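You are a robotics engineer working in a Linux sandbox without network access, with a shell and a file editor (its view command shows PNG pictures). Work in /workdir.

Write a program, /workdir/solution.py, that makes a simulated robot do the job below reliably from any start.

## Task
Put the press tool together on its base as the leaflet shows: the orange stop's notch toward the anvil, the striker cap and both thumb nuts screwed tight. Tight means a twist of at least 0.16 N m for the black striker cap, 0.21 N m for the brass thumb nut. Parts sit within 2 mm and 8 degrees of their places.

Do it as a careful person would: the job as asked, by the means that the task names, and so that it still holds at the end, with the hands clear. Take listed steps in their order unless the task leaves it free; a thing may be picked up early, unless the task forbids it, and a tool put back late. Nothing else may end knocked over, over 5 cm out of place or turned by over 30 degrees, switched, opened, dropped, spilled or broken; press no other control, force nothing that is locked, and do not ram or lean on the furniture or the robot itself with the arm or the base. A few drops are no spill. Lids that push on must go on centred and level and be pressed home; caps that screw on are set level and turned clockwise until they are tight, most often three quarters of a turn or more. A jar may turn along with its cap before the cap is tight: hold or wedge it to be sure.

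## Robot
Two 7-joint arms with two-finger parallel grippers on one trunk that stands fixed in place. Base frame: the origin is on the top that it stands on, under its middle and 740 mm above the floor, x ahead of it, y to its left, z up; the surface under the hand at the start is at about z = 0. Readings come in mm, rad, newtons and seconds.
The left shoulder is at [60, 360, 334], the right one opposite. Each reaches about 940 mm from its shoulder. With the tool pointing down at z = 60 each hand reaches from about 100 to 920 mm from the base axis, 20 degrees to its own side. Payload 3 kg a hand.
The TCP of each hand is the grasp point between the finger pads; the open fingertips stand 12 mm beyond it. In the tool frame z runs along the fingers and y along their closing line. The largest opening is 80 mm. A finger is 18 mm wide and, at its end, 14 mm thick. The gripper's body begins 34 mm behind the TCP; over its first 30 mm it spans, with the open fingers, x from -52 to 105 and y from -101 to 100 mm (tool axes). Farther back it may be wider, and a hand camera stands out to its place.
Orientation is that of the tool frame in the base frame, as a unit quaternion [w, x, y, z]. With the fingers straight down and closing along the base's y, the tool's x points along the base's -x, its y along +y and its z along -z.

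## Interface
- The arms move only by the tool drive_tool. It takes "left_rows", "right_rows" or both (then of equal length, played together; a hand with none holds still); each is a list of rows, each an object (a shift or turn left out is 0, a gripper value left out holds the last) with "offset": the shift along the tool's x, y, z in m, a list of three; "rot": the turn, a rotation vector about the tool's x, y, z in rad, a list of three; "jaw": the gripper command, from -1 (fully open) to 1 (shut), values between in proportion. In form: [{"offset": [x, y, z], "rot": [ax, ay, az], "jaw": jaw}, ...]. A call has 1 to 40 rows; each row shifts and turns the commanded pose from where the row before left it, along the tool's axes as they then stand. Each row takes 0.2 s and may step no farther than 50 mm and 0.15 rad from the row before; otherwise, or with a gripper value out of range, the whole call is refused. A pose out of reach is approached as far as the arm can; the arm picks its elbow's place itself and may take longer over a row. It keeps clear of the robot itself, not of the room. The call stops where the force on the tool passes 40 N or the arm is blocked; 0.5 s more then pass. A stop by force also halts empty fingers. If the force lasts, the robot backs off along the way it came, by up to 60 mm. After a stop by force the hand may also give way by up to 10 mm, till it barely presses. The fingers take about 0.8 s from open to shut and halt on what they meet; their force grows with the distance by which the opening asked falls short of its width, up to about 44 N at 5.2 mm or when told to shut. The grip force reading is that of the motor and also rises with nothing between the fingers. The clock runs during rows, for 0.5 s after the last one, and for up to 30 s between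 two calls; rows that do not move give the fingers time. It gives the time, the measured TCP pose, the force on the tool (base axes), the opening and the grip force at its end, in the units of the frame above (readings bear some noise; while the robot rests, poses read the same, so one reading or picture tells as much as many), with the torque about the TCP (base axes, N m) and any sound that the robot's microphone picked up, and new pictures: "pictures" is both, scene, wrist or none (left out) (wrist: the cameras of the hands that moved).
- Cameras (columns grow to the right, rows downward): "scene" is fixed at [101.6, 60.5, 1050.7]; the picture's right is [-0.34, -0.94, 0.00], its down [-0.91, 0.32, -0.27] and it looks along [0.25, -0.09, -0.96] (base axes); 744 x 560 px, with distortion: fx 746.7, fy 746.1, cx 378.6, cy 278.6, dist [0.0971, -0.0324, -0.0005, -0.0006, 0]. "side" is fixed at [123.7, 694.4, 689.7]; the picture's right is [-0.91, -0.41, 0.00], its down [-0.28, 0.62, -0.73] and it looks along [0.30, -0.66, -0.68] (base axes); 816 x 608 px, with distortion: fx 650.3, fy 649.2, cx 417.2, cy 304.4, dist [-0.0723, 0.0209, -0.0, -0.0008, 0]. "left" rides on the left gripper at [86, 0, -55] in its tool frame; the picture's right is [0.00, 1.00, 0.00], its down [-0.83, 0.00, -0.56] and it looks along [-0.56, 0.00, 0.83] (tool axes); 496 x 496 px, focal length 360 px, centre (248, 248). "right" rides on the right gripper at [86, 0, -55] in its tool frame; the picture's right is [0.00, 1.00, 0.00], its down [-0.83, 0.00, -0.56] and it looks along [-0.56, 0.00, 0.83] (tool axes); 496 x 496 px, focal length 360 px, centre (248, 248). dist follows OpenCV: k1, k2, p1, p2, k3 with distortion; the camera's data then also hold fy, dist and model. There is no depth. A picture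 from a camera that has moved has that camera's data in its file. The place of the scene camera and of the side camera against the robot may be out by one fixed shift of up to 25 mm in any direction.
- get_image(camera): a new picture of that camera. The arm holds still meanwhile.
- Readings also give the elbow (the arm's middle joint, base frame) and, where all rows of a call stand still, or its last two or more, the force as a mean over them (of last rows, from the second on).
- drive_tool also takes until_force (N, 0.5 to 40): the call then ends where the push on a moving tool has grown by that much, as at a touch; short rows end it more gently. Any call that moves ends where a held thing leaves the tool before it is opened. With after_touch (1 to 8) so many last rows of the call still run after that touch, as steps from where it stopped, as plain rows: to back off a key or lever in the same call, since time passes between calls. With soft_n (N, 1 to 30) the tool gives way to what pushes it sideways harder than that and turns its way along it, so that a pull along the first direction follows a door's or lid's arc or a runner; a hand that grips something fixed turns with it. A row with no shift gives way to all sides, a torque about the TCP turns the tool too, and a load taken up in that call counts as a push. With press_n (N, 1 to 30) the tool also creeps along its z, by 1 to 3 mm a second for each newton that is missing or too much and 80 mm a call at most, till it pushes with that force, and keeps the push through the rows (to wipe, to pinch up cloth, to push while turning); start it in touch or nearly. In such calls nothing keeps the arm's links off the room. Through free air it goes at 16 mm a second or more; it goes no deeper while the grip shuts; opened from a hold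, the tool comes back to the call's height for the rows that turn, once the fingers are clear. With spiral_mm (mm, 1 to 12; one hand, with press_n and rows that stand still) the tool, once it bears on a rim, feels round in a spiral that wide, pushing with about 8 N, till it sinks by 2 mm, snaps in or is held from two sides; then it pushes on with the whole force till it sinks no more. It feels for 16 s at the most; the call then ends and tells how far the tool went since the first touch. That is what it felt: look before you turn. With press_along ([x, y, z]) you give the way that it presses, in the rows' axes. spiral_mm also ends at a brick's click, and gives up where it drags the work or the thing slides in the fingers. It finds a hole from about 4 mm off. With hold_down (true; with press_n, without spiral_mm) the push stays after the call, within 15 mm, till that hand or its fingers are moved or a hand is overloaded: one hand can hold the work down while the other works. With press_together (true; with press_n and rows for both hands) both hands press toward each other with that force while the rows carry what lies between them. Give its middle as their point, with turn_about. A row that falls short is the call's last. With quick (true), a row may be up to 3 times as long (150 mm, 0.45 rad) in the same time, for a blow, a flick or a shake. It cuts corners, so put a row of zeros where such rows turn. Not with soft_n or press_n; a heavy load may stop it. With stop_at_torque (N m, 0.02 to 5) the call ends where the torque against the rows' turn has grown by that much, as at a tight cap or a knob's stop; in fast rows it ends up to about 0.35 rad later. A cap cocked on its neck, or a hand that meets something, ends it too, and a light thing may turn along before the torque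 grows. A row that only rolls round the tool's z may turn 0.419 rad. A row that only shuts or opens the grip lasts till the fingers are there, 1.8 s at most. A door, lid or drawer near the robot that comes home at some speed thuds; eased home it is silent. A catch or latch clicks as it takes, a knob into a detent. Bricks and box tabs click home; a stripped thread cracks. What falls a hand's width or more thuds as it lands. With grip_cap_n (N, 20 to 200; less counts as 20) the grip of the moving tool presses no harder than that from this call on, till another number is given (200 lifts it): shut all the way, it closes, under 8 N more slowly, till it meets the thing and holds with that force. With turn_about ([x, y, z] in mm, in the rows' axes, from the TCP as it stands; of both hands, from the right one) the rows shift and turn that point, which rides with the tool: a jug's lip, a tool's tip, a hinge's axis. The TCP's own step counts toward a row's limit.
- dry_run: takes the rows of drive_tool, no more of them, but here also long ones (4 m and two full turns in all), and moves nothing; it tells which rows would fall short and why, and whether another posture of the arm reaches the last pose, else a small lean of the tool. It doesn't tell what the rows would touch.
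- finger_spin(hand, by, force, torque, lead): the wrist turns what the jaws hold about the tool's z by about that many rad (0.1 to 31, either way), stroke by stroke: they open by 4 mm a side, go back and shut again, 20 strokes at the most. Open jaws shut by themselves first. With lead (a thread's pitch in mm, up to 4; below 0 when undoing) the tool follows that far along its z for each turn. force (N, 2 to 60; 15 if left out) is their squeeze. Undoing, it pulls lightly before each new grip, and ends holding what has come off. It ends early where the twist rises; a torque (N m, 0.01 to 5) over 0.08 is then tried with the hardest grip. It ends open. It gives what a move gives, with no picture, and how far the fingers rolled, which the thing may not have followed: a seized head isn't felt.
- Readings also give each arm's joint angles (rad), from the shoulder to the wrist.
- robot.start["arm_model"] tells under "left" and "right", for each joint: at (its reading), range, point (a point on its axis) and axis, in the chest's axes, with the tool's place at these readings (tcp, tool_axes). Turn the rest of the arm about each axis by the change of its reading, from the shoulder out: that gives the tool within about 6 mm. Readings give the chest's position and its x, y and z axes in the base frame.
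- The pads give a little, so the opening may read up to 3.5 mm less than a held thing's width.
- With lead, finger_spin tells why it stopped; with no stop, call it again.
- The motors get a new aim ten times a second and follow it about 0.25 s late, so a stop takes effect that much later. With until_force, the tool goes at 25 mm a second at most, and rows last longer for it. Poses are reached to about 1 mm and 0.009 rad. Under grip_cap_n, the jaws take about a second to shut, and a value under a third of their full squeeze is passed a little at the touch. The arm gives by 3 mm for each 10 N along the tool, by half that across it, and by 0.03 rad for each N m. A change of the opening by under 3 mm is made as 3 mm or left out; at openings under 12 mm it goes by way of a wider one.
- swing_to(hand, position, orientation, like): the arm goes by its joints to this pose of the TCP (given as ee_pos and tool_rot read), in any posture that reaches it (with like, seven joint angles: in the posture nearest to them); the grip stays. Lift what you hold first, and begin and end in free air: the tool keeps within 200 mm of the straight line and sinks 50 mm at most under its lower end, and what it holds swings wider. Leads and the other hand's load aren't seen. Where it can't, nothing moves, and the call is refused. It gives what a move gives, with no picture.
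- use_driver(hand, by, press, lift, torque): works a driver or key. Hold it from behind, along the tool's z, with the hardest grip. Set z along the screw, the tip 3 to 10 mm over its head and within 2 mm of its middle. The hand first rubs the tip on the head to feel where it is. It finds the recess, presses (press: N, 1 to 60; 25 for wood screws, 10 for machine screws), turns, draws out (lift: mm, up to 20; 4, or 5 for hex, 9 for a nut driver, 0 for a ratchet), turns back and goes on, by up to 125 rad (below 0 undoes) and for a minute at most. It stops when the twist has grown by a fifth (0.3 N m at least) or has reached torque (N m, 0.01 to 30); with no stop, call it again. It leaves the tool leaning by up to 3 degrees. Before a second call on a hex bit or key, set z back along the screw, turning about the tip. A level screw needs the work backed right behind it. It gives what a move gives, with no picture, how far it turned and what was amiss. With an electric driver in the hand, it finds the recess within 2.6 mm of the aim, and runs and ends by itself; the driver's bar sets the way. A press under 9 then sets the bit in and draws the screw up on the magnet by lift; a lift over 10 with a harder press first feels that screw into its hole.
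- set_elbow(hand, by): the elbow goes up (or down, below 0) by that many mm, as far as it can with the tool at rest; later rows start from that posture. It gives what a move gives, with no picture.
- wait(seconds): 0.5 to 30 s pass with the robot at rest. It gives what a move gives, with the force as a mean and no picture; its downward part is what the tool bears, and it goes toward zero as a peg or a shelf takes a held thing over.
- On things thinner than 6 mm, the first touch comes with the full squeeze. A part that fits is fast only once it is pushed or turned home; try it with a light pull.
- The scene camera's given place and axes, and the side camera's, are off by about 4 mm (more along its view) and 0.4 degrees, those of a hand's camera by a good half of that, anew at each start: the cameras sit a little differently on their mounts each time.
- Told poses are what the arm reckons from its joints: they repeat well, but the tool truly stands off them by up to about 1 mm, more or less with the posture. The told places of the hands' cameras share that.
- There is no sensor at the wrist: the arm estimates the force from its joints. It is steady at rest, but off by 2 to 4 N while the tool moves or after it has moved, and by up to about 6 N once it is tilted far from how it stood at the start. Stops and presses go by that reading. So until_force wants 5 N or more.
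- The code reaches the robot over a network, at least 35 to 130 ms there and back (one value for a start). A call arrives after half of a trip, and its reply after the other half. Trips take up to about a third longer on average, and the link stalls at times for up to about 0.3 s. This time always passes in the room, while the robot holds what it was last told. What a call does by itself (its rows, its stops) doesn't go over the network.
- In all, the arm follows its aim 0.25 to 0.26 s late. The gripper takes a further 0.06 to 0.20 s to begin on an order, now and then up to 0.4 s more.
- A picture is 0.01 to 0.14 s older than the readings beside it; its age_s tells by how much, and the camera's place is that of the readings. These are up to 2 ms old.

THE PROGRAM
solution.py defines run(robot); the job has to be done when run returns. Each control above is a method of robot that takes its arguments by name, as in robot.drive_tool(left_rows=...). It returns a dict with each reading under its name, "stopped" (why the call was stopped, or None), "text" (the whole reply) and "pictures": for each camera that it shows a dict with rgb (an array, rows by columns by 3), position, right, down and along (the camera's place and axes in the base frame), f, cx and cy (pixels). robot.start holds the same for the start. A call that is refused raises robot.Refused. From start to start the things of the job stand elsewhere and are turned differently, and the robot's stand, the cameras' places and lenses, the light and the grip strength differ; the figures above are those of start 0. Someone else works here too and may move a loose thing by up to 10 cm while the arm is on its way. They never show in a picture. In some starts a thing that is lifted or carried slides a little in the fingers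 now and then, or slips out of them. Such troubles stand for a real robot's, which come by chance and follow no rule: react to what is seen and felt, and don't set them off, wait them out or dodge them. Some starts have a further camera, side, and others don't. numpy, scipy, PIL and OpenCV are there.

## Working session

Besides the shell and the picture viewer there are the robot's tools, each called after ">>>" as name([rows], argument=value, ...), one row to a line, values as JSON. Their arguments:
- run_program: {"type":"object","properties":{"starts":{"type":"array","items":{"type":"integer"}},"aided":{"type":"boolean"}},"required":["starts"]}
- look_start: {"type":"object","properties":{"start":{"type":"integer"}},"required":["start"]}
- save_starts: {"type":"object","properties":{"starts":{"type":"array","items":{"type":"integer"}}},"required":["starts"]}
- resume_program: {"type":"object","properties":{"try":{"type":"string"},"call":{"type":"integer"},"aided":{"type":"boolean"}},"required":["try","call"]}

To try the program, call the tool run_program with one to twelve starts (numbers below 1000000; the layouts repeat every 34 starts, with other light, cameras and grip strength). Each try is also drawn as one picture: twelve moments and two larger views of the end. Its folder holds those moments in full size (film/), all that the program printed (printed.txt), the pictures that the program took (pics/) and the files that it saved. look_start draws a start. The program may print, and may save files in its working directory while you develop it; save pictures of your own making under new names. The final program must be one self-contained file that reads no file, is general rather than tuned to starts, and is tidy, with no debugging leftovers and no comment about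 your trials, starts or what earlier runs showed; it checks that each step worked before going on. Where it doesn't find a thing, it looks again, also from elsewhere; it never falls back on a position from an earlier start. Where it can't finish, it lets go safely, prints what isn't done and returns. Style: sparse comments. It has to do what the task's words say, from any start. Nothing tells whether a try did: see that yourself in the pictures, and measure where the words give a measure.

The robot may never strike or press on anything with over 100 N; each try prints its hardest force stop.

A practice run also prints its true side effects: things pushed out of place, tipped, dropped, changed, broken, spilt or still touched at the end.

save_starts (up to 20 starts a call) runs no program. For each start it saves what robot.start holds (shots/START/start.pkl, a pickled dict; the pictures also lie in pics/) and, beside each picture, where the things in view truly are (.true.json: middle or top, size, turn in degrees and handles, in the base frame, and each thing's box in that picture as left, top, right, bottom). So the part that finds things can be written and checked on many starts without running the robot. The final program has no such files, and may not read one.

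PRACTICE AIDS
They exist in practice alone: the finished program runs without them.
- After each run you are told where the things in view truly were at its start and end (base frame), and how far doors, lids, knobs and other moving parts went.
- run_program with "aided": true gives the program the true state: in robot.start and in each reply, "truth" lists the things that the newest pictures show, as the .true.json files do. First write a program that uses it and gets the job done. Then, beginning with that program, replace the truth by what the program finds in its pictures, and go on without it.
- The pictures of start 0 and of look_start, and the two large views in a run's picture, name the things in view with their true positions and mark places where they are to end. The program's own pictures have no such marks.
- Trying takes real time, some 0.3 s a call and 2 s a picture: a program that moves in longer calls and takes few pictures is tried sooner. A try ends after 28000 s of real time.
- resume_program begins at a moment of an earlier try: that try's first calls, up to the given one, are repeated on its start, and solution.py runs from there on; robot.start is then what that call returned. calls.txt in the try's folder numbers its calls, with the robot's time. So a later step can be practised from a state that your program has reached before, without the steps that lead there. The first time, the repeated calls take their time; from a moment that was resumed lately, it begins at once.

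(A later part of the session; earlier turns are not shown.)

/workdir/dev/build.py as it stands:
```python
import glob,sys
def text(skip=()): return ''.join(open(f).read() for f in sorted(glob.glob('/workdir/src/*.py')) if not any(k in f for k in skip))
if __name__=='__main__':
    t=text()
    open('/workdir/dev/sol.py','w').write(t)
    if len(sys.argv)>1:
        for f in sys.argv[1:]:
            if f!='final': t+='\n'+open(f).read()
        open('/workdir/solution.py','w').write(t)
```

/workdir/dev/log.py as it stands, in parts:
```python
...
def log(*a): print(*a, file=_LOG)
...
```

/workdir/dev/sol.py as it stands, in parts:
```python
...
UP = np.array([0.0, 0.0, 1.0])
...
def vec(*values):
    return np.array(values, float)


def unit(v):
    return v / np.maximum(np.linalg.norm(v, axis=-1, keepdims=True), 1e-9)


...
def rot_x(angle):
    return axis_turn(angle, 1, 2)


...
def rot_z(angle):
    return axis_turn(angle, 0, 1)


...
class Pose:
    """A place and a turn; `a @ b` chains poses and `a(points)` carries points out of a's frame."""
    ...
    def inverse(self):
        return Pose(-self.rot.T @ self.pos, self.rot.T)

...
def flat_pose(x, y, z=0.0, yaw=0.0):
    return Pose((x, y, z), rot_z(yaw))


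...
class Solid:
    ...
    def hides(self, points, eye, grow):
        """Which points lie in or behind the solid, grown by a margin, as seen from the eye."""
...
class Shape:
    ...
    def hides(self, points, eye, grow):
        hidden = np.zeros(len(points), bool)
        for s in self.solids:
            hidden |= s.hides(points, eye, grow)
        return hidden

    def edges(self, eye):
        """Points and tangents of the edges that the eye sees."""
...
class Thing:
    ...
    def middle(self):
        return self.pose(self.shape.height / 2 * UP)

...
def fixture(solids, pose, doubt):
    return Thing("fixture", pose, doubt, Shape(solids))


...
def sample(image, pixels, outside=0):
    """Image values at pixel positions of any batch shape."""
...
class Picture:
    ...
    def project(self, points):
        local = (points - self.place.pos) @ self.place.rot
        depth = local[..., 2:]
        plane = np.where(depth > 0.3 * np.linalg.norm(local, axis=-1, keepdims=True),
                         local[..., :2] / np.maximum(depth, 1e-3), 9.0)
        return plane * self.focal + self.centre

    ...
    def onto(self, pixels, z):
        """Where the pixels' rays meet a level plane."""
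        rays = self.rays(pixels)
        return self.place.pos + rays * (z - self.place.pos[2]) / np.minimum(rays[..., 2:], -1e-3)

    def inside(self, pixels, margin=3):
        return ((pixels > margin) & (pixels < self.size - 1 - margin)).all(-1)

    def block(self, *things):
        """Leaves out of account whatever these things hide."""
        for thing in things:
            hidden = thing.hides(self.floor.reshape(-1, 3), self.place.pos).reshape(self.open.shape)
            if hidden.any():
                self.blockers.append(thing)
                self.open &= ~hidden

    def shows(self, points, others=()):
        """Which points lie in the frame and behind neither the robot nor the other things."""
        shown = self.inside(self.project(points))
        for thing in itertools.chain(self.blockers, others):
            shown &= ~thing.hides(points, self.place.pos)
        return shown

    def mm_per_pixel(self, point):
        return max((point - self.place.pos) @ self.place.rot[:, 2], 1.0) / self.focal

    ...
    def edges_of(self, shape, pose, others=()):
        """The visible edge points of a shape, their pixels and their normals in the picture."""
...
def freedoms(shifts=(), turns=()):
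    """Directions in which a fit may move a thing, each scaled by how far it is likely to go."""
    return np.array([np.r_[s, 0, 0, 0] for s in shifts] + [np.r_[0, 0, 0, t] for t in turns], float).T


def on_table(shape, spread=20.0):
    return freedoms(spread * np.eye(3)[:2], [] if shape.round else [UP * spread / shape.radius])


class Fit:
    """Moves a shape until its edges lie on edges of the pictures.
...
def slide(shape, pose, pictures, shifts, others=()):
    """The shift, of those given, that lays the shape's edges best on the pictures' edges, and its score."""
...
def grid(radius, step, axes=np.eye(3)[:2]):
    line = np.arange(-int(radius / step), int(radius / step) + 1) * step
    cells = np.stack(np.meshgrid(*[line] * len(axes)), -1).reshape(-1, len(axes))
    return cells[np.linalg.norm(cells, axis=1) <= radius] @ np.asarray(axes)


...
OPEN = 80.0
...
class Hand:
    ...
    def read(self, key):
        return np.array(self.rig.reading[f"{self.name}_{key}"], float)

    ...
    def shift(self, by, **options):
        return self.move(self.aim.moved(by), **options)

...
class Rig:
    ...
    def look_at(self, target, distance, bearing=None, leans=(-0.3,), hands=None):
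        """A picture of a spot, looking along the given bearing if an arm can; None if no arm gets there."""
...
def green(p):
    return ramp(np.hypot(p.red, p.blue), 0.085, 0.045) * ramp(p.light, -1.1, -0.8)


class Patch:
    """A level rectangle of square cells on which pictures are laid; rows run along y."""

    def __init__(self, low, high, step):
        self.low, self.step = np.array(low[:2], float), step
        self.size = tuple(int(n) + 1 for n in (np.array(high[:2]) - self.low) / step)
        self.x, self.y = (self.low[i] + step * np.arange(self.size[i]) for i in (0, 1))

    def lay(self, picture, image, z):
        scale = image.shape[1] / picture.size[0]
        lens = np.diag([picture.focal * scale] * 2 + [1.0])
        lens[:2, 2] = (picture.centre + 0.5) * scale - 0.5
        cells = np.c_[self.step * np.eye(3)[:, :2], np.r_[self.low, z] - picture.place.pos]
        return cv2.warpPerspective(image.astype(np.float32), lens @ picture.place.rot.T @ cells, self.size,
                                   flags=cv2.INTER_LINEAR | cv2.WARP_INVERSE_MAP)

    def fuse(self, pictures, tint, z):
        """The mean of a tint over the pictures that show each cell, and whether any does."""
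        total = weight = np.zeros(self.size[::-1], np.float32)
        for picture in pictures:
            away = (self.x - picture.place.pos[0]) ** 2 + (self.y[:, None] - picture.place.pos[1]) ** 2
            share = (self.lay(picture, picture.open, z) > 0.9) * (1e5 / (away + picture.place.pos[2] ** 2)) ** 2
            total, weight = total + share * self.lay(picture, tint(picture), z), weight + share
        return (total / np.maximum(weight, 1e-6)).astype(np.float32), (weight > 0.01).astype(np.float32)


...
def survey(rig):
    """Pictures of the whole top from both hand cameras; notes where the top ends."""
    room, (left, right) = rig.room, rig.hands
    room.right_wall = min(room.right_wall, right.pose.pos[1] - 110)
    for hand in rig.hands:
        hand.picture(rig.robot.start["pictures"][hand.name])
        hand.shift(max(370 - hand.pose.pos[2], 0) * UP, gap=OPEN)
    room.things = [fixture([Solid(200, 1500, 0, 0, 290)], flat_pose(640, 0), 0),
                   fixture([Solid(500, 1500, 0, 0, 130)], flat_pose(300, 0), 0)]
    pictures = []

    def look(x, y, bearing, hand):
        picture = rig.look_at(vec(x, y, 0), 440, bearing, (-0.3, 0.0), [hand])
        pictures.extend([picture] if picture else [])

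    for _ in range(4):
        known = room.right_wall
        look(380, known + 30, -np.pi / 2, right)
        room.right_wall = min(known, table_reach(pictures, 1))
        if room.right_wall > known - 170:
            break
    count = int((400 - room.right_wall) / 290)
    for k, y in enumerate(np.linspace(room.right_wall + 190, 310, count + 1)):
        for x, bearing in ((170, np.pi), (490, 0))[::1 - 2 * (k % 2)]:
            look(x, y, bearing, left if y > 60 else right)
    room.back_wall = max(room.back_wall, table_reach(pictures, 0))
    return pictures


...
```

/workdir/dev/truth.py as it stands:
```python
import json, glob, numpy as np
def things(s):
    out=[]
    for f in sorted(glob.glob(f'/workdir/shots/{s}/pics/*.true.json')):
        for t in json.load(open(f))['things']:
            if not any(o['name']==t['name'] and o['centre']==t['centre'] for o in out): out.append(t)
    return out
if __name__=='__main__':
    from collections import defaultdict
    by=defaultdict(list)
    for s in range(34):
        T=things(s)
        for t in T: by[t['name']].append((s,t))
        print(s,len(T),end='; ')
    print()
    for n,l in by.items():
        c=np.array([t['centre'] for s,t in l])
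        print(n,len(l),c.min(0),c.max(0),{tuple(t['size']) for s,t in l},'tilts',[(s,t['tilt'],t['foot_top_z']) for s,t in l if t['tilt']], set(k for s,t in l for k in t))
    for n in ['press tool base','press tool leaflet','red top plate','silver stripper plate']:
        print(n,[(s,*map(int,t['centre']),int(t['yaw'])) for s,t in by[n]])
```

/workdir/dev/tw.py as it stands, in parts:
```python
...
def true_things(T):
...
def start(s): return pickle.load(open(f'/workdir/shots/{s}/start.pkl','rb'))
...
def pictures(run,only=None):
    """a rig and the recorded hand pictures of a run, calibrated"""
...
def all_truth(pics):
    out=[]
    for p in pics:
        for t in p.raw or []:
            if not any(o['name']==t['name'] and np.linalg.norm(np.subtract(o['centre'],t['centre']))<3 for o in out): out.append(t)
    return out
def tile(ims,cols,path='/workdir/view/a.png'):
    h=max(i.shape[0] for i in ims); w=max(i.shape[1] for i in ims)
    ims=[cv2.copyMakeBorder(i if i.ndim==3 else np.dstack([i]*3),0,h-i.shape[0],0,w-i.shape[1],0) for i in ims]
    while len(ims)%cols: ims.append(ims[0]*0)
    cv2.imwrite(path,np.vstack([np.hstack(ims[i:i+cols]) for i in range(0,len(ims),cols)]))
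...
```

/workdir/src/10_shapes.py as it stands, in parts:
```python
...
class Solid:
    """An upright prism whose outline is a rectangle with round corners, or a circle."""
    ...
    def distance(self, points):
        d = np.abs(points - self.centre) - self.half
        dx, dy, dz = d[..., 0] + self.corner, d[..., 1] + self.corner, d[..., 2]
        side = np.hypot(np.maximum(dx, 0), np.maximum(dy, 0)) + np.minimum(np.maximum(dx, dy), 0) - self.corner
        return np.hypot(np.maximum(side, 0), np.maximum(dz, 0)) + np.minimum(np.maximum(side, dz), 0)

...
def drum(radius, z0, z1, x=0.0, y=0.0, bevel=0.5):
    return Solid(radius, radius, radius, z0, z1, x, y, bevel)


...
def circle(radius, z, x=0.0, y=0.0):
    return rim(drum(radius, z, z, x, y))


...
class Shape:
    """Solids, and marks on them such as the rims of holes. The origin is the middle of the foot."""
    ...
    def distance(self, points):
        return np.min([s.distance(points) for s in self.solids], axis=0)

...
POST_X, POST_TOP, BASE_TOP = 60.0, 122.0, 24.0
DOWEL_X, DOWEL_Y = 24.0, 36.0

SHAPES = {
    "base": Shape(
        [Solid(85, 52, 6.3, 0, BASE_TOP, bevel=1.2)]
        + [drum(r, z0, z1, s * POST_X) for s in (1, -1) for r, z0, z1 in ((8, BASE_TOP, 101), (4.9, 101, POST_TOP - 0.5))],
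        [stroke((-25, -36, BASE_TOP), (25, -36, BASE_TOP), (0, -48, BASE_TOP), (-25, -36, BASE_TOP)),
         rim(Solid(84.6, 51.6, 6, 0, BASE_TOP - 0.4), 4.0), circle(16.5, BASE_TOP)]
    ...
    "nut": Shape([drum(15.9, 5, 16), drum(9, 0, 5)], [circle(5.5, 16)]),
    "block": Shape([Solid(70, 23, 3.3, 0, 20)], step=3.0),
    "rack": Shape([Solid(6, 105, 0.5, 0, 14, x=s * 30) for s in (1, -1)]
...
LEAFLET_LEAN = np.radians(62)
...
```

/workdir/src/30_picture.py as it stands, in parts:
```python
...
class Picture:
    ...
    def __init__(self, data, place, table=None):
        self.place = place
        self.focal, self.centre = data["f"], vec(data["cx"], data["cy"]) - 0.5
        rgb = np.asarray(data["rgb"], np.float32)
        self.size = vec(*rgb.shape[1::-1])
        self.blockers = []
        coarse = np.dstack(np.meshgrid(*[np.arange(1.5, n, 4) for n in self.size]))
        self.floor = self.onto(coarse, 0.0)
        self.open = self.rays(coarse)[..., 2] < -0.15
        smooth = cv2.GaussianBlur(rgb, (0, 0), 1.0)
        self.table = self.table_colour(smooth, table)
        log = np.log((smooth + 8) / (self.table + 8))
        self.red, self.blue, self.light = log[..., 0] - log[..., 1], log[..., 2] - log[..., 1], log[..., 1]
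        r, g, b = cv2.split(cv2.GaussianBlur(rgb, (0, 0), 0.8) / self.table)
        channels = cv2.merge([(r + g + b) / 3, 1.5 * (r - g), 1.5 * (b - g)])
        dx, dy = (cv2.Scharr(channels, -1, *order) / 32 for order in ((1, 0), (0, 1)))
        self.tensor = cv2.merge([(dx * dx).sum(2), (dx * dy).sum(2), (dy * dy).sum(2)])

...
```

View /workdir/view/a.png

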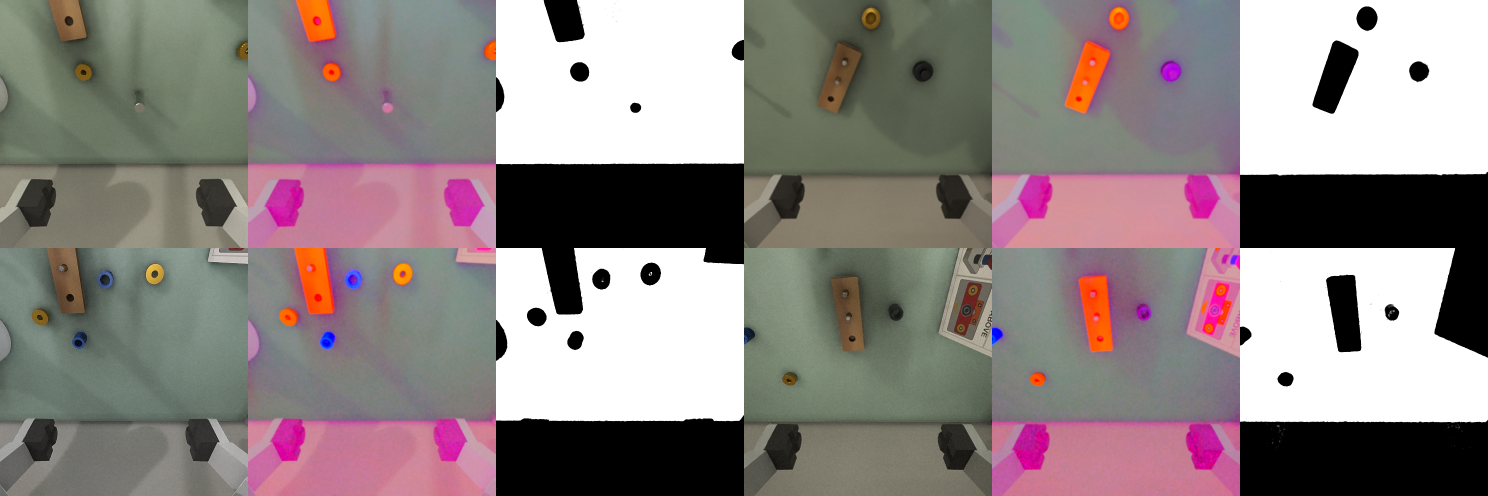

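```bash
cd /workdir && cat > /tmp/col.py <<'E'
import sys; sys.path.insert(0,'/workdir/dev')
from tw import *
from collections import defaultdict
st=defaultdict(list); crops=defaultdict(list)
for s in range(34,46):
    rig,pics=pictures(f'011_start{s}')
    T=true_things(all_truth(pics))
    for t in T:
        if t.kind=='leaflet': continue
        for p in pics:
            if not p.shows(t.middle[None],[o for o in T if o is not t and o.kind in('leaflet','base')])[0]: continue
            c=p.project(t.middle); r=int(max(t.shape.radius,t.shape.height/2)*1.3/p.mm_per_pixel(t.middle))
            u=np.dstack(np.meshgrid(np.arange(-r,r+1),np.arange(-r,r+1))).reshape(-1,2)+c.astype(int)
            u=u[p.inside(u)]
            m=t.hides(p.onto(u,0),p.place.pos,-1.5)
            u=u[m]; u=u[p.shows(p.onto(u,t.middle[2]))]
            if len(u)<10: continue
            v=np.c_[p.red[u[:,1],u[:,0]],p.blue[u[:,1],u[:,0]],p.light[u[:,1],u[:,0]]]
            st[t.kind].append(np.r_[np.median(v,0),green(p)[u[:,1],u[:,0]].mean()])
            if t.shape.round and p.inside(c,32): crops[t.kind].append(cv2.resize(p.rgb[int(c[1])-30:int(c[1])+30,int(c[0])-30:int(c[0])+30,::-1].copy(),None,fx=1.2,fy=1.2))
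for k,v in st.items():
    v=np.array(v); print(k,len(v),*[np.percentile(v[:,i],[0,5,50,95,100]) for i in range(4)])
tile(sum([c[::len(c)//20][:20] for c in crops.values()],[]),20)
E
python3 /tmp/col.py
```

```text
base 37 [0.08 0.11 0.12 0.13 0.14] [0.07 0.08 0.1  0.12 0.13] [-0.17  0.    0.18  0.46  0.52] [0.   0.   0.01 0.12 0.17]
anvil 44 [0.16 0.22 0.34 0.38 0.4 ] [-0.96 -0.94 -0.87 -0.66 -0.4 ] [-0.7  -0.65 -0.37  0.16  0.26] [0.   0.   0.   0.   0.03]
dowel 87 [0.12 0.13 0.34 0.41 0.41] [-0.31 -0.26 -0.2   0.09  0.16] [-0.9  -0.67 -0.44  0.27  0.49] [0. 0. 0. 0. 0.]
stop 38 [0.35 0.5  0.76 0.83 1.38] [-1.37 -1.31 -1.06 -0.4  -0.37] [-1.4  -0.7  -0.34  0.01  0.1 ] [0.   0.   0.01 0.02 0.04]
collar 67 [-0.03 -0.02  0.01  0.03  0.05] [0.03 0.03 0.06 0.08 0.1 ] [-1.65 -1.54 -1.31 -0.97 -0.7 ] [0.   0.01 0.05 0.14 0.24]
spring 75 [-0.33 -0.32 -0.23 -0.08 -0.02] [0.34 0.41 0.55 0.6  0.62] [-1.26 -1.19 -1.01 -0.52 -0.26] [0.   0.   0.   0.02 0.16]
stripper 27 [0.07 0.09 0.12 0.12 0.13] [0.06 0.07 0.09 0.11 0.12] [0.06 0.09 0.39 0.46 0.47] [0.01 0.01 0.04 0.06 0.07]
plate 30 [1.48 1.58 1.64 1.69 1.69] [-0.18 -0.15 -0.11 -0.07 -0.06] [-1.88 -1.83 -1.55 -1.13 -1.06] [0.   0.   0.   0.01 0.02]
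punch 39 [-0.02 -0.01  0.03  0.14  0.14] [-0.02 -0.01  0.02  0.14  0.17] [-0.44 -0.38 -0.18  0.5   0.7 ] [0.   0.05 0.54 0.99 1.  ]
cap 40 [0.04 0.05 0.08 0.1  0.1 ] [0.08 0.1  0.12 0.18 0.19] [-1.51 -1.46 -1.25 -0.74 -0.56] [0.   0.01 0.03 0.09 0.24]
nut 78 [0.07 0.25 0.37 0.4  0.41] [-0.96 -0.94 -0.88 -0.68  0.13] [-0.75 -0.57 -0.3   0.42  0.54] [0.   0.   0.   0.01 0.16]
block 41 [0.31 0.32 0.36 0.38 0.39] [-0.29 -0.27 -0.24 -0.18 -0.13] [-0.62 -0.44 -0.19  0.03  0.06] [0. 0. 0. 0. 0.]
rack 35 [0.29 0.31 0.35 0.37 0.38] [-0.25 -0.23 -0.16 -0.12 -0.09] [-0.74 -0.62 -0.36 -0.18 -0.06] [0. 0. 0. 0. 0.]
```

View /workdir/view/a.png

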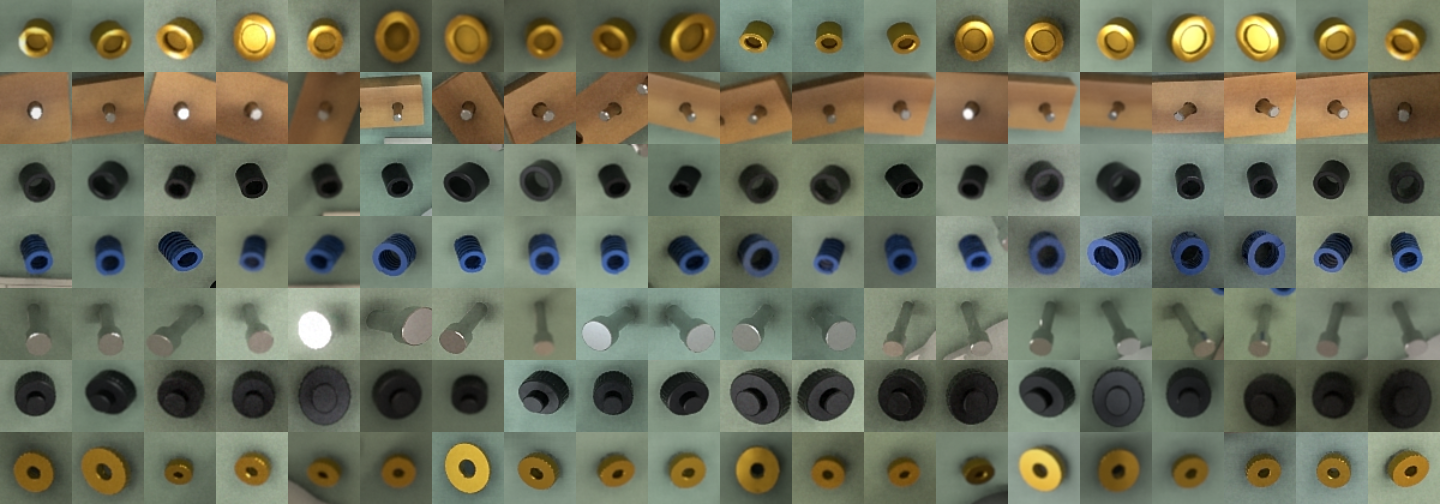

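```bash
cd /workdir && cat > src/50_find.py <<'E'


# ---------------------------------------------------------------- finding things

def ramp(values, zero, one):
    return np.clip((values - zero) / (one - zero), 0, 1)


def green(p):
    return ramp(np.hypot(p.red, p.blue), 0.085, 0.045) * ramp(p.light, -1.1, -0.8)


def steel(p):
    return ramp(p.red + p.blue, 0.08, 0.15) * ramp(np.hypot(p.red - 0.12, p.blue - 0.11), 0.2, 0.12) * ramp(p.light, -0.75, -0.5)


def brass(p):
    return ramp(-p.blue - 1.3 * p.red + 0.5 * np.maximum(p.light, 0), 0.0, 0.15) * ramp(-p.blue, 0.08, 0.2) * ramp(p.red, 0.58, 0.46)


def orange(p):
    return ramp(p.red + 0.5 * np.maximum(p.light, 0), 0.45, 0.55) * ramp(p.blue / np.maximum(p.red, 0.1), -0.45, -0.7)


def red(p):
    return ramp(p.red, 0.5, 0.8) * ramp(p.blue / np.maximum(p.red, 0.1), -0.5, -0.3)


def blue(p):
    return ramp(p.blue - p.red, 0.15, 0.35)


def black(p):
    dark = np.maximum(ramp(p.light, -0.7, -0.95), ramp(p.light, -0.2, -0.45) * ramp(p.blue, 0.06, 0.1))
    return dark * ramp(np.hypot(p.red - 0.05, p.blue - 0.1), 0.3, 0.2)


def wood(p):
    return ramp(np.hypot(p.red - 0.35, p.blue + 0.19), 0.22, 0.13)


def paper(p):
    return (1 - green(p)) * ramp(p.light, -0.8, -0.5)


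class Look:
    """How a kind of thing shows from above: its tint, the part that bears it and the height of that."""

    def __init__(self, tint, level, face=None, foot=0.0):
        self.tint, self.level, self.face, self.foot = tint, level, face, foot


LOOKS = {
    "leaflet": Look(paper, 0, Shape([Solid(210, 55, 0, -1, 0, y=55)])),
    "base": Look(steel, 24, Shape([Solid(85, 52, 6, 22, 24)])),
    "plate": Look(red, 13, foot=8), "stripper": Look(steel, 8, foot=14), "stop": Look(orange, 11),
    "rack": Look(wood, 7), "block": Look(wood, 19), "anvil": Look(brass, 15), "nut": Look(brass, 13),
    "cap": Look(black, 15), "collar": Look(black, 18), "spring": Look(blue, 22),
    "punch": Look(steel, 67, Shape([drum(9.9, 66, 67)])), "dowel": Look(steel, 34, Shape([drum(3.9, 33, 34)])),
}


class Patch:
    """A level rectangle of square cells on which pictures are laid; rows run along y."""

    def __init__(self, low, high, step):
        self.low, self.step = np.array(low[:2], float), step
        self.size = tuple(int(n) + 1 for n in (np.array(high[:2]) - self.low) / step)
        self.x, self.y = (self.low[i] + step * np.arange(self.size[i]) for i in (0, 1))

    def lay(self, picture, image, z):
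        scale = image.shape[1] / picture.size[0]
        lens = np.diag([picture.focal * scale] * 2 + [1.0])
        lens[:2, 2] = (picture.centre + 0.5) * scale - 0.5
        cells = np.c_[self.step * np.eye(3)[:, :2], np.r_[self.low, z] - picture.place.pos]
        return cv2.warpPerspective(image.astype(np.float32), lens @ picture.place.rot.T @ cells, self.size,
                                   flags=cv2.INTER_LINEAR | cv2.WARP_INVERSE_MAP)

    def fuse(self, pictures, tint, z):
        """The mean of a tint over the pictures that show each cell, and whether any does."""
        total = weight = np.zeros(self.size[::-1], np.float32)
        for picture in pictures:
            away = (self.x - picture.place.pos[0]) ** 2 + (self.y[:, None] - picture.place.pos[1]) ** 2
            share = (self.lay(picture, picture.open, z) > 0.9) * (1e5 / (away + picture.place.pos[2] ** 2)) ** 2
            total, weight = total + share * self.lay(picture, tint(picture), z), weight + share
        return (total / np.maximum(weight, 1e-6)).astype(np.float32), (weight > 0.01).astype(np.float32)


def candidates(kind, pictures, low, high, count):
    """Poses within a rectangle where the kind's tint fills its outline and ends there, best first."""
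    look = LOOKS[kind]
    face = look.face or SHAPES[kind]
    step = max(face.radius / 16, min(face.radius / 4, 2.5))
    margin = face.radius + 5 * step
    patch = Patch(np.subtract(low, margin), np.add(high, margin), step)
    value, seen = patch.fuse(pictures, look.tint, look.foot + look.level)
    line = np.arange(-int(margin / step), int(margin / step) + 1) * step
    cells = np.dstack(np.meshgrid(line, line) + (np.full((len(line),) * 2, look.level - 0.5),))
    yaws = [0.0] if face.round else -np.pi / 2 + np.arange(-5, 6) * 0.07 if kind == "leaflet" else np.arange(0, np.pi, 0.1)
    scores = []
    for yaw in yaws:
        away = face.distance(cells @ rot_z(yaw))
        means = []
        for mask in (away < 0, (away > 1.2 * step) & (away < 4 * step)):
            kernel = (mask / mask.sum()).astype(np.float32)
            means.append(cv2.filter2D(value * seen, -1, kernel) / np.maximum(cv2.filter2D(seen, -1, kernel), 0.4))
        scores.append(means[0] - means[1])
    best, which = np.max(scores, 0), np.argmax(scores, 0)
    best *= (patch.x > low[0]) & (patch.x < high[0]) & (patch.y[:, None] > low[1]) & (patch.y[:, None] < high[1])
    found = []
    while len(found) < count and best.max() > 0.15:
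        row, column = np.unravel_index(best.argmax(), best.shape)
        found.append(flat_pose(patch.x[column], patch.y[row], look.foot, yaws[which[row, column]]))
        best[np.hypot(patch.x - patch.x[column], patch.y[:, None] - patch.y[row]) < max(0.8 * face.radius, 18)] = 0
    return found


def contrast(kind, pose, pictures, others=()):
    """How much more of the kind's tint lies within its outline than round it."""
    look, shape = LOOKS[kind], SHAPES[kind]
    face = look.face if look.face and kind != "leaflet" else shape
    sums, counts = np.zeros(2), np.full(2, 1e-3)
    for picture in pictures:
        middle = pose(np.mean([s.centre for s in face.solids], 0))
        size = np.hypot(face.radius, face.height / 2) + 8
        points = middle + grid(size, size / 16, picture.place.rot.T[:2])
        points = points[picture.shows(points + 0.8 * size * unit(picture.place.pos - points), others)]
        beyond = pose.inverse()(2 * points - picture.place.pos)
        within, close, near = (face.hides(beyond, pose.inverse()(picture.place.pos), grow) for grow in (-0.4, 2, 8))
        values = sample(look.tint(picture), picture.project(points))
        for k, mask in enumerate((within, near & ~close)):
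            sums[k] += values[mask].sum()
            counts[k] += mask.sum()
    within, round_it = sums / counts
    return within - 0.7 * round_it


class Sighting(Thing):
    """A thing fitted to pictures from a guess of its pose, with a score from 0 to 1."""

    def __init__(self, kind, guess, pictures, spread=8.0, free=None, others=()):
        shape = SHAPES[kind]
        views = sorted(((len(p.edges_of(shape, guess, others)[0]) / p.mm_per_pixel(guess.pos) ** 2, p) for p in pictures),
                       key=lambda view: -view[0])
        pictures = [p for worth, p in views[:4] if worth > 0.1 * views[0][0]] or pictures[:1]
        fine = pictures[0].mm_per_pixel(guess(shape.height * UP))
        guess = slide(shape, guess, pictures, grid(spread, max(1.5 * fine, spread / 12)), others)[0]
        reaches = (5, 3, 2.5) if shape.round else (np.clip(spread / fine, 8, 16), 8, 5, 3, 2.5)
        self.fit = Fit(shape, guess, pictures, on_table(shape) if free is None else free, others, reaches)
        super().__init__(kind, self.fit.pose, 1.0)
        self.contrast = contrast(kind, self.pose, pictures, others)
        self.score = self.fit.share * np.clip(self.contrast / 0.5, 0, 1) * min(self.fit.count / 25, 1)


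def any_way(shape, spread=15.0):
    return freedoms(spread * np.eye(3), spread / 50 * np.eye(3))


def sightings(kind, pictures, low, high, count):
    """The best fits of a kind within a rectangle, one for each likely spot."""
    found = []
    for pose in candidates(kind, pictures, low, high, count):
        guesses, free, spread = [pose], None, 8.0
        if kind == "leaflet":
            guesses, spread = [pose @ Pose(rot=rot_x(LEAFLET_LEAN))], 35.0
        elif kind in ("base", "stop", "block"):
            guesses.append(pose @ flat_pose(0, 0, 0, np.pi))
        elif kind in ("plate", "stripper"):
            guesses += [pose @ Pose(rot=rot_x(roll)) for roll in (0.35, -0.35)]
            free = any_way(SHAPES[kind])
        found.append(max((Sighting(kind, guess, pictures, spread, free) for guess in guesses), key=lambda s: s.score))
    return sorted(found, key=lambda s: -s.score)


def table_reach(pictures, axis, known):
    """How far beyond what is known the green top reaches, toward the back (axis 0) or the right (axis 1)."""
    patch = Patch(*(((known - 30, -1100), (900, 700)) if axis == 0 else ((0, known - 500), (680, known + 30))), 5.0)
    value, seen = patch.fuse(pictures, green, 0.0)
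    share = (value * seen).sum(axis) / np.maximum(seen.sum(axis), 25)
    places, share = (patch.x, share) if axis == 0 else (patch.y[::-1], share[::-1])
    ends = np.flatnonzero(share < (0.12, 0.3)[axis])
    return places[max(ends[0] - 1, 0)] if len(ends) else places[-1]


def survey(rig):
    """Pictures of the whole top from both hand cameras; notes where the top ends."""
    room, (left, right) = rig.room, rig.hands
    room.right_wall = min(room.right_wall, right.pose.pos[1] - 110)
    for hand in rig.hands:
        hand.picture(rig.robot.start["pictures"][hand.name])
        hand.shift(max(370 - hand.pose.pos[2], 0) * UP, gap=OPEN)
    room.things = [fixture([Solid(200, 1500, 0, 0, 290)], flat_pose(640, 0), 0),
                   fixture([Solid(500, 1500, 0, 0, 130)], flat_pose(300, 0), 0)]
    pictures = []

    def look(x, y, bearing, hand):
        picture = rig.look_at(vec(x, y, 0), 440, bearing, (-0.3, 0.0), [hand])
        pictures.extend([picture] if picture else [])

    for _ in range(4):
        known = room.right_wall
        look(380, known + 30, -np.pi / 2, right)
        room.right_wall = min(known, table_reach(pictures, 1, known))
        if room.right_wall > known - 170:
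            break
    count = int((400 - room.right_wall) / 290)
    for k, y in enumerate(np.linspace(room.right_wall + 190, 310, count + 1)):
        for x, bearing in ((170, np.pi), (490, 0))[::1 - 2 * (k % 2)]:
            look(x, y, bearing, left if y > 60 else right)
    room.back_wall = max(room.back_wall, table_reach(pictures, 0, room.back_wall))
    return pictures
E
python3 - <<'E'
s=open('/workdir/src/10_shapes.py').read()
s=s.replace('''"block": Shape([Solid(70, 23, 3.3, 0, 20)], step=3.0),''','''"block": Shape([Solid(70, 23, 3.3, 0, 20)], [circle(6, 20, x) for x in BLOCK_HOLES], step=3.0),''')
s=s.replace("DOWEL_X, DOWEL_Y = 24.0, 36.0\n","DOWEL_X, DOWEL_Y = 24.0, 36.0\nBLOCK_HOLES = (-46.0, -6.0, 34.0)\n")
open('/workdir/src/10_shapes.py','w').write(s)
E
python3 dev/build.py; cat > /tmp/det.py <<'E'
import sys,time; sys.path.insert(0,'/workdir/dev')
from tw import *
N={'leaflet':2,'nut':2,'collar':2,'spring':2}
for s in sys.argv[1:]:
    rig,pics=pictures(glob.glob(f'/workdir/runs/01?_start{s}')[-1])
    T=true_things(all_truth(pics))
    print('START',s)
    for group in (['leaflet'],['base'],['plate'],['stripper'],['block'],['rack'],['stop'],['anvil','nut'],['cap','collar'],['spring'],['punch']):
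        took=[]
        for k in group:
            t0=time.time(); n=sum(N.get(g,1) for g in group)
            S=sightings(k,pics,(-50,-1040),(720,720),n+1)
            line=''
            for x in S:
                d=min([np.linalg.norm(x.middle-t.middle) for t in T if t.kind==k]+[999])
                line+=' | %.2f (%.2f %.2f %d) %s'%(x.score,x.fit.share,x.contrast,x.fit.count,'d%.1f'%d if d<40 else 'X')
                if k in('plate','stripper') and d<40: line+=' t%.0f'%np.degrees(x.pose.tilt)
            print(' ',k[:6],'%.1fs'%(time.time()-t0),line)
            took+=[x for x in S[:N.get(k,1)] if x.score>.3]
        for p in pics: p.block(*took)
E
python3 /tmp/det.py 34 36
```

```text
START 34
  leafle 1.1s  | 0.76 (0.76 0.68 243) d4.1 | 0.05 (0.05 0.84 103) X | 0.02 (0.02 0.77 32) X
  base 4.5s  | 0.76 (0.76 0.91 1349) d1.1 | 0.43 (0.43 0.93 129) X
  plate 5.3s  | 0.51 (0.51 0.96 760) d1.5 t19 | 0.34 (0.34 0.71 706) X
  stripp 4.1s  | 0.69 (0.69 0.91 380) d3.1 t11 | 0.62 (0.62 0.75 92) X
  block 4.4s  | 0.52 (0.52 0.96 569) d1.1 | 0.02 (0.08 0.11 63) X
  rack 2.6s  | 0.71 (0.71 0.55 455) d0.9 | 0.07 (0.21 0.16 266) X
  stop 11.9s  | 0.75 (0.75 0.87 548) d1.6 | 0.19 (0.34 0.27 400) X
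  anvil 1.2s  | 0.80 (0.80 0.93 209) d1.1 | 0.47 (0.47 0.83 226) X | 0.30 (0.30 0.89 354) X | 0.20 (0.20 0.62 182) X
  nut 1.1s  | 0.89 (0.89 0.96 176) d1.8 | 0.66 (0.66 0.94 290) d0.5 | 0.50 (0.50 0.93 171) X | 0.31 (0.31 0.65 148) X
  cap 1.3s  | 0.73 (0.73 0.88 297) d1.3 | 0.46 (0.46 0.53 306) X | 0.27 (0.27 0.50 404) X | 0.22 (0.22 0.63 204) X
  collar 1.0s  | 0.79 (0.79 0.86 258) d1.9 | 0.72 (0.72 0.86 314) d0.5 | 0.34 (0.34 0.68 217) X | 0.08 (0.15 0.26 124) X
  spring 0.7s  | 0.83 (0.83 0.95 197) d1.1 | 0.81 (0.81 0.98 172) d1.3 | 0.29 (0.29 0.68 166) X
  punch 0.9s  | 0.73 (0.73 0.95 423) d1.0 | 0.11 (0.14 0.38 282) X
START 36
  leafle 1.1s  | 0.82 (0.82 0.58 147) X | 0.81 (0.81 0.53 242) d4.5 | 0.00 (0.29 0.00 191) X
  base 4.6s  | 0.80 (0.80 0.93 1298) d0.6 | 0.19 (0.19 0.80 117) X
  plate 5.1s  | 0.68 (0.68 0.96 814) d1.1 t7 | 0.43 (0.43 0.63 522) X
  stripp 3.5s  | 0.57 (0.57 0.72 106) X | 0.56 (0.56 0.74 107) X
  block 4.4s  | 0.69 (0.69 0.96 568) d0.5 | 0.29 (0.29 0.75 67) X
  rack 2.6s  | 0.57 (0.57 0.83 855) d0.9 | 0.02 (0.14 0.05 243) X
  stop 10.8s  | 0.63 (0.73 0.43 128) d1.0 | 0.18 (0.24 0.37 266) d32.5
  anvil 1.3s  | 0.68 (0.68 0.94 352) d0.4 | 0.42 (0.42 0.76 286) X | 0.35 (0.35 0.81 277) X | 0.19 (0.19 0.57 262) X
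  nut 1.5s  | 0.82 (0.82 0.90 226) d1.2 | 0.76 (0.76 0.92 222) d0.8 | 0.43 (0.43 0.93 286) X | 0.17 (0.17 0.49 220) X
  cap 1.5s  | 0.80 (0.80 0.88 288) d1.5 | 0.43 (0.43 0.51 210) X | 0.41 (0.43 0.48 212) X | 0.17 (0.17 0.59 375) X
  collar 1.2s  | 0.72 (0.72 0.80 166) d2.0 | 0.67 (0.67 0.84 166) d1.0 | 0.35 (0.35 0.74 246) X | 0.17 (0.17 0.66 287) X
  spring 1.2s  | 0.79 (0.79 0.97 178) d0.9 | 0.23 (0.23 0.71 322) X | 0.19 (0.19 0.62 220) X
  punch 0.8s  | 0.88 (0.88 0.93 210) d1.1 | 0.12 (0.13 0.46 278) X
```

```bash
cd /workdir && python3 - <<'E'
s=open('src/50_find.py').read()
a=s.index('def green(p)'); b=s.index('class Look:')
s=s[:a]+'''# Tints rate a colour from 0 to 1; r, b and light are log ratios, all 0 for the table's green.
def green(r, b, light):
    return ramp(np.hypot(r, b), 0.085, 0.045) * ramp(light, -1.1, -0.8)


def steel(r, b, light):
    return ramp(r + b, 0.08, 0.15) * ramp(np.hypot(r - 0.12, b - 0.11), 0.2, 0.12) * ramp(light, -0.75, -0.5)


def brass(r, b, light):
    return ramp(-b - 1.3 * r + 0.5 * np.maximum(light, 0), 0.0, 0.15) * ramp(-b, 0.08, 0.2) * ramp(r, 0.58, 0.46)


def orange(r, b, light):
    return ramp(r + 0.5 * np.maximum(light, 0), 0.45, 0.55) * ramp(b / np.maximum(r, 0.1), -0.45, -0.7)


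def red(r, b, light):
    return ramp(r, 0.5, 0.8) * ramp(b / np.maximum(r, 0.1), -0.5, -0.3)


def blue(r, b, light):
    return ramp(b - r, 0.15, 0.35)


def black(r, b, light):
    dark = np.maximum(ramp(light, -0.7, -0.95), ramp(light, -0.2, -0.45) * ramp(b, 0.06, 0.1))
    return dark * ramp(np.hypot(r - 0.05, b - 0.1), 0.3, 0.2)


def wood(r, b, light):
    return ramp(np.hypot(r - 0.35, b + 0.19), 0.22, 0.13)


def paper(r, b, light):
    return (1 - green(r, b, light)) * ramp(light, -0.8, -0.5)


'''+s[b:]
s=s.replace('''        self.tint, self.level, self.face, self.foot = tint, level, face, foot
''','''        self.tint, self.level, self.face, self.foot = tint, level, face, foot

    def unlike_surroundings(self, *colour):
        return np.maximum(self.tint(*colour), 0.4 * (1 - green(*colour)))
''')
a=s.index('    def fuse('); b=s.index('def any_way')
s=s[:a]+'''    def fuse(self, pictures, tints, z):
        """Whether any picture shows each cell, and the means of tints over those that do."""
        sums = np.zeros((1 + len(tints),) + self.size[::-1], np.float32)
        for picture in pictures:
            rows, columns = np.nonzero(self.lay(picture, picture.open, z) > 0.9)
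            away = (self.x[columns] - picture.place.pos[0]) ** 2 + (self.y[rows] - picture.place.pos[1]) ** 2
            share = (1e5 / (away + picture.place.pos[2] ** 2)) ** 2
            colour = self.lay(picture, picture.colours, z)[rows, columns].T
            sums[:, rows, columns] += [share] + [share * tint(*colour) for tint in tints]
        seen = sums[0] > 0.01
        return seen, *(seen * sums[1:] / np.maximum(sums[0], 0.01))


def candidates(kind, pictures, low, high, count):
    """Poses within a rectangle where the kind's tint fills its outline and ends there, best first."""
    look = LOOKS[kind]
    face = look.face or SHAPES[kind]
    step = max(face.radius / (25 if kind == "rack" else 14), min(face.radius / 4, 3.0))
    margin = face.radius + 5 * step
    patch = Patch(np.subtract(low, margin), np.add(high, margin), step)
    _, like, unlike = patch.fuse(pictures, [look.tint, look.unlike_surroundings], look.foot + look.level)
    line = np.arange(-int(margin / step), int(margin / step) + 1) * step
    cells = np.dstack(np.meshgrid(line, line) + (np.full((len(line),) * 2, look.level - 0.5),))
    yaws = [0.0] if face.round else -np.pi / 2 + np.arange(-5, 6) * 0.07 if kind == "leaflet" else np.arange(0, np.pi, 0.105)
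    scores = []
    for yaw in yaws:
        away = face.distance(cells @ rot_z(yaw))
        within, ring = away < 0, (away > step) & (away < 3.5 * step)
        scores.append(cv2.filter2D(like, -1, within / within.sum()) - cv2.filter2D(unlike, -1, ring / ring.sum()))
    best, which = np.max(scores, 0), np.argmax(scores, 0)
    best *= (patch.x > low[0]) & (patch.x < high[0]) & (patch.y[:, None] > low[1]) & (patch.y[:, None] < high[1])
    found, least = [], max(0.08, 0.25 * best.max())
    while len(found) < count and best.max() > least:
        row, column = np.unravel_index(best.argmax(), best.shape)
        found.append(flat_pose(patch.x[column], patch.y[row], look.foot, yaws[which[row, column]]))
        best[np.hypot(patch.x - patch.x[column], patch.y[:, None] - patch.y[row]) < max(0.8 * face.radius, 24)] = 0
    return found


def contrast(kind, pose, pictures, others=()):
    """How much of the kind's tint lies within its outline, and how unlike bare table it is round it."""
    look, shape = LOOKS[kind], SHAPES[kind]
    face = look.face if look.face and kind != "leaflet" else shape
    inverse = pose.inverse()
    within, around = [[]], [[]]
    for picture in pictures:
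        size = np.hypot(face.radius, face.height / 2) + 8
        points = pose(np.mean([s.centre for s in face.solids], 0)) + grid(size, size / 16, picture.place.rot.T[:2])
        points = points[picture.shows(points + 0.3 * size * unit(picture.place.pos - points), others)]
        inner, close, near = (face.hides(inverse(2 * points - picture.place.pos), inverse(picture.place.pos), grow)
                              for grow in (-0.4, 2, 8))
        colour = sample(picture.colours, picture.project(points))
        within.append(look.tint(*colour[inner].T))
        around.append(look.unlike_surroundings(*colour[near & ~close].T))
    return tuple(values.sum() / max(len(values), 1) for values in map(np.concatenate, (within, around)))


class Sighting(Thing):
    """A thing fitted to pictures from a guess of its pose, with a score from 0 to 1."""

    def __init__(self, kind, guess, pictures, spread=8.0, free=None, others=()):
        shape = SHAPES[kind]
        views = sorted(((len(p.edges_of(shape, guess, others)[0]) / np.linalg.norm(p.place.pos - guess.pos) ** 2, p)
                        for p in pictures), key=lambda view: -view[0])
        pictures = [p for worth, p in views[:3] if worth >= 0.1 * views[0][0]]
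        fine = pictures[0].mm_per_pixel(guess(shape.height * UP))
        guess = slide(shape, guess, pictures, grid(spread, max(1.5 * fine, spread / 12)), others)[0]
        reaches = (5, 3, 2.5) if shape.round else (np.clip(spread / fine, 8, 16), 8, 5, 3, 2.5)
        self.fit = Fit(shape, guess, pictures, on_table(shape) if free is None else free, others, reaches)
        super().__init__(kind, self.fit.pose, 1.0)
        self.cover = self.fit.count / len(shape.edges(self.pose.inverse()(pictures[0].place.pos))[0])
        self.tinted, self.crowded = contrast(kind, self.pose, pictures, others)
        self.score = self.fit.share * ramp(self.tinted - 0.7 * self.crowded, 0, 0.5) * ramp(self.cover, 0, 0.7)


'''+s[b:]
s=s.replace('''    value, seen = patch.fuse(pictures, green, 0.0)
    share = (value * seen).sum(axis)''','''    seen, value = patch.fuse(pictures, [green], 0.0)
    share = value.sum(axis)''')
open('src/50_find.py','w').write(s)
s=open('src/30_picture.py').read()
s=s.replace('''        self.red, self.blue, self.light = log[..., 0] - log[..., 1], log[..., 2] - log[..., 1], log[..., 1]
''','''        self.colours = cv2.merge([log[..., 0] - log[..., 1], log[..., 2] - log[..., 1], log[..., 1]])
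''')
open('src/30_picture.py','w').write(s)
E
python3 dev/build.py; sed -i "s/(%.2f %.2f %d) %s'%(x.score,x.fit.share,x.contrast,x.fit.count/(%.2f %.2f %.1f) %s'%(x.score,x.fit.share,x.tinted-.7*x.crowded,x.cover/" /tmp/det.py; OMP_NUM_THREADS=1 python3 -m cProfile -s tottime /tmp/det.py 36 | head -40 | cut -c1-170
```

```text
START 36
  leafle 1.0s  | 0.83 (0.83 0.56 1.2) d4.4 | 0.82 (0.82 0.57 0.8) X | 0.00 (0.10 -0.13 1.4) X
  base 3.2s  | 0.80 (0.80 0.90 2.3) d0.6 | 0.13 (0.15 0.45 2.0) X
  plate 3.6s  | 0.69 (0.69 0.86 2.6) d1.3 t7 | 0.39 (0.44 0.44 1.9) X
  stripp 2.4s  | 0.73 (0.73 0.81 2.3) d3.0 t10 | 0.29 (0.45 0.33 1.2) X
  block 2.5s  | 0.68 (0.68 0.92 3.0) d0.5 | 0.37 (0.37 0.56 3.0) X
  rack 3.3s  | 0.62 (0.62 0.80 2.1) d1.0 | 0.34 (0.37 0.45 2.5) X
  stop 6.2s  | 0.35 (0.35 0.57 1.1) d6.7 | 0.12 (0.26 0.23 2.2) X
  anvil 1.3s  | 0.65 (0.65 0.95 3.1) d0.4 | 0.42 (0.42 0.76 3.0) X | 0.35 (0.35 0.81 3.1) X | 0.13 (0.20 0.33 2.9) X
  nut 1.6s  | 0.82 (0.82 0.91 3.1) d1.1 | 0.76 (0.76 0.92 3.0) d0.9 | 0.41 (0.41 0.93 3.0) X | 0.10 (0.18 0.29 3.0) X
  cap 1.4s  | 0.81 (0.81 0.88 2.9) d1.5 | 0.44 (0.44 0.51 2.0) X | 0.41 (0.43 0.48 2.0) X | 0.16 (0.16 0.53 3.2) X
  collar 0.7s  | 0.72 (0.72 0.80 2.0) d2.0 | 0.67 (0.67 0.84 2.0) d1.0 | 0.36 (0.36 0.73 3.2) X | 0.18 (0.18 0.55 3.2) X
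  spring 0.7s  | 0.80 (0.80 0.96 2.2) d1.3 | 0.79 (0.79 0.97 2.0) d0.9 | 0.17 (0.21 0.40 2.5) X
  punch 0.6s  | 0.88 (0.88 0.94 1.5) d1.1 | 0.07 (0.11 0.30 1.1) X
         3263640 function calls (3214360 primitive calls) in 34.710 seconds

   Ordered by: internal time

   ncalls  tottime  percall  cumtime  percall filename:lineno(function)
      394   12.256    0.031   12.256    0.031 {filter2D}
   121808    4.239    0.000    4.239    0.000 {method 'reduce' of 'numpy.ufunc' objects}
    33824    3.659    0.000    7.414    0.000 sol.py:123(hides)
     3356    0.995    0.000    2.633    0.001 sol.py:136(outline)
     3335    0.873    0.000    4.802    0.001 sol.py:152(silhouette)
     9298    0.846    0.000    1.179    0.000 sol.py:626(project)
      286    0.785    0.003    0.785    0.003 {warpPerspective}
    23928    0.779    0.000    1.033    0.000 _index_tricks_impl.py:344(__getitem__)
     1138    0.385    0.000    1.083    0.001 sol.py:680(find_edges)
    23948    0.370    0.000    0.384    0.000 sol.py:76(__call__)
       13    0.362    0.028    1.576    0.121 sol.py:1059(fuse)
     1275    0.332    0.000    0.774    0.001 sol.py:663(edge_strength)
      634    0.329    0.001    0.407    0.001 sol.py:778(hides)
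     7829    0.305    0.000    0.968    0.000 numeric.py:1556(cross)
       52    0.294    0.006    8.424    0.162 sol.py:710(__init__)
    21433    0.282    0.000    0.609    0.000 _linalg.py:2623(norm)
    49537    0.265    0.000    0.388    0.000 numeric.py:1420(normalize_axis_tuple)
     1239    0.255    0.000    0.255    0.000 {method 'argmax' of 'numpy.ndarray' objects}
       15    0.249    0.017    0.948    0.063 sol.py:593(__init__)
    17135    0.246    0.000    0.456    0.000 _shape_base_impl.py:1211(tile)
     1412    0.237    0.000    0.237    0.000 {remap}
```

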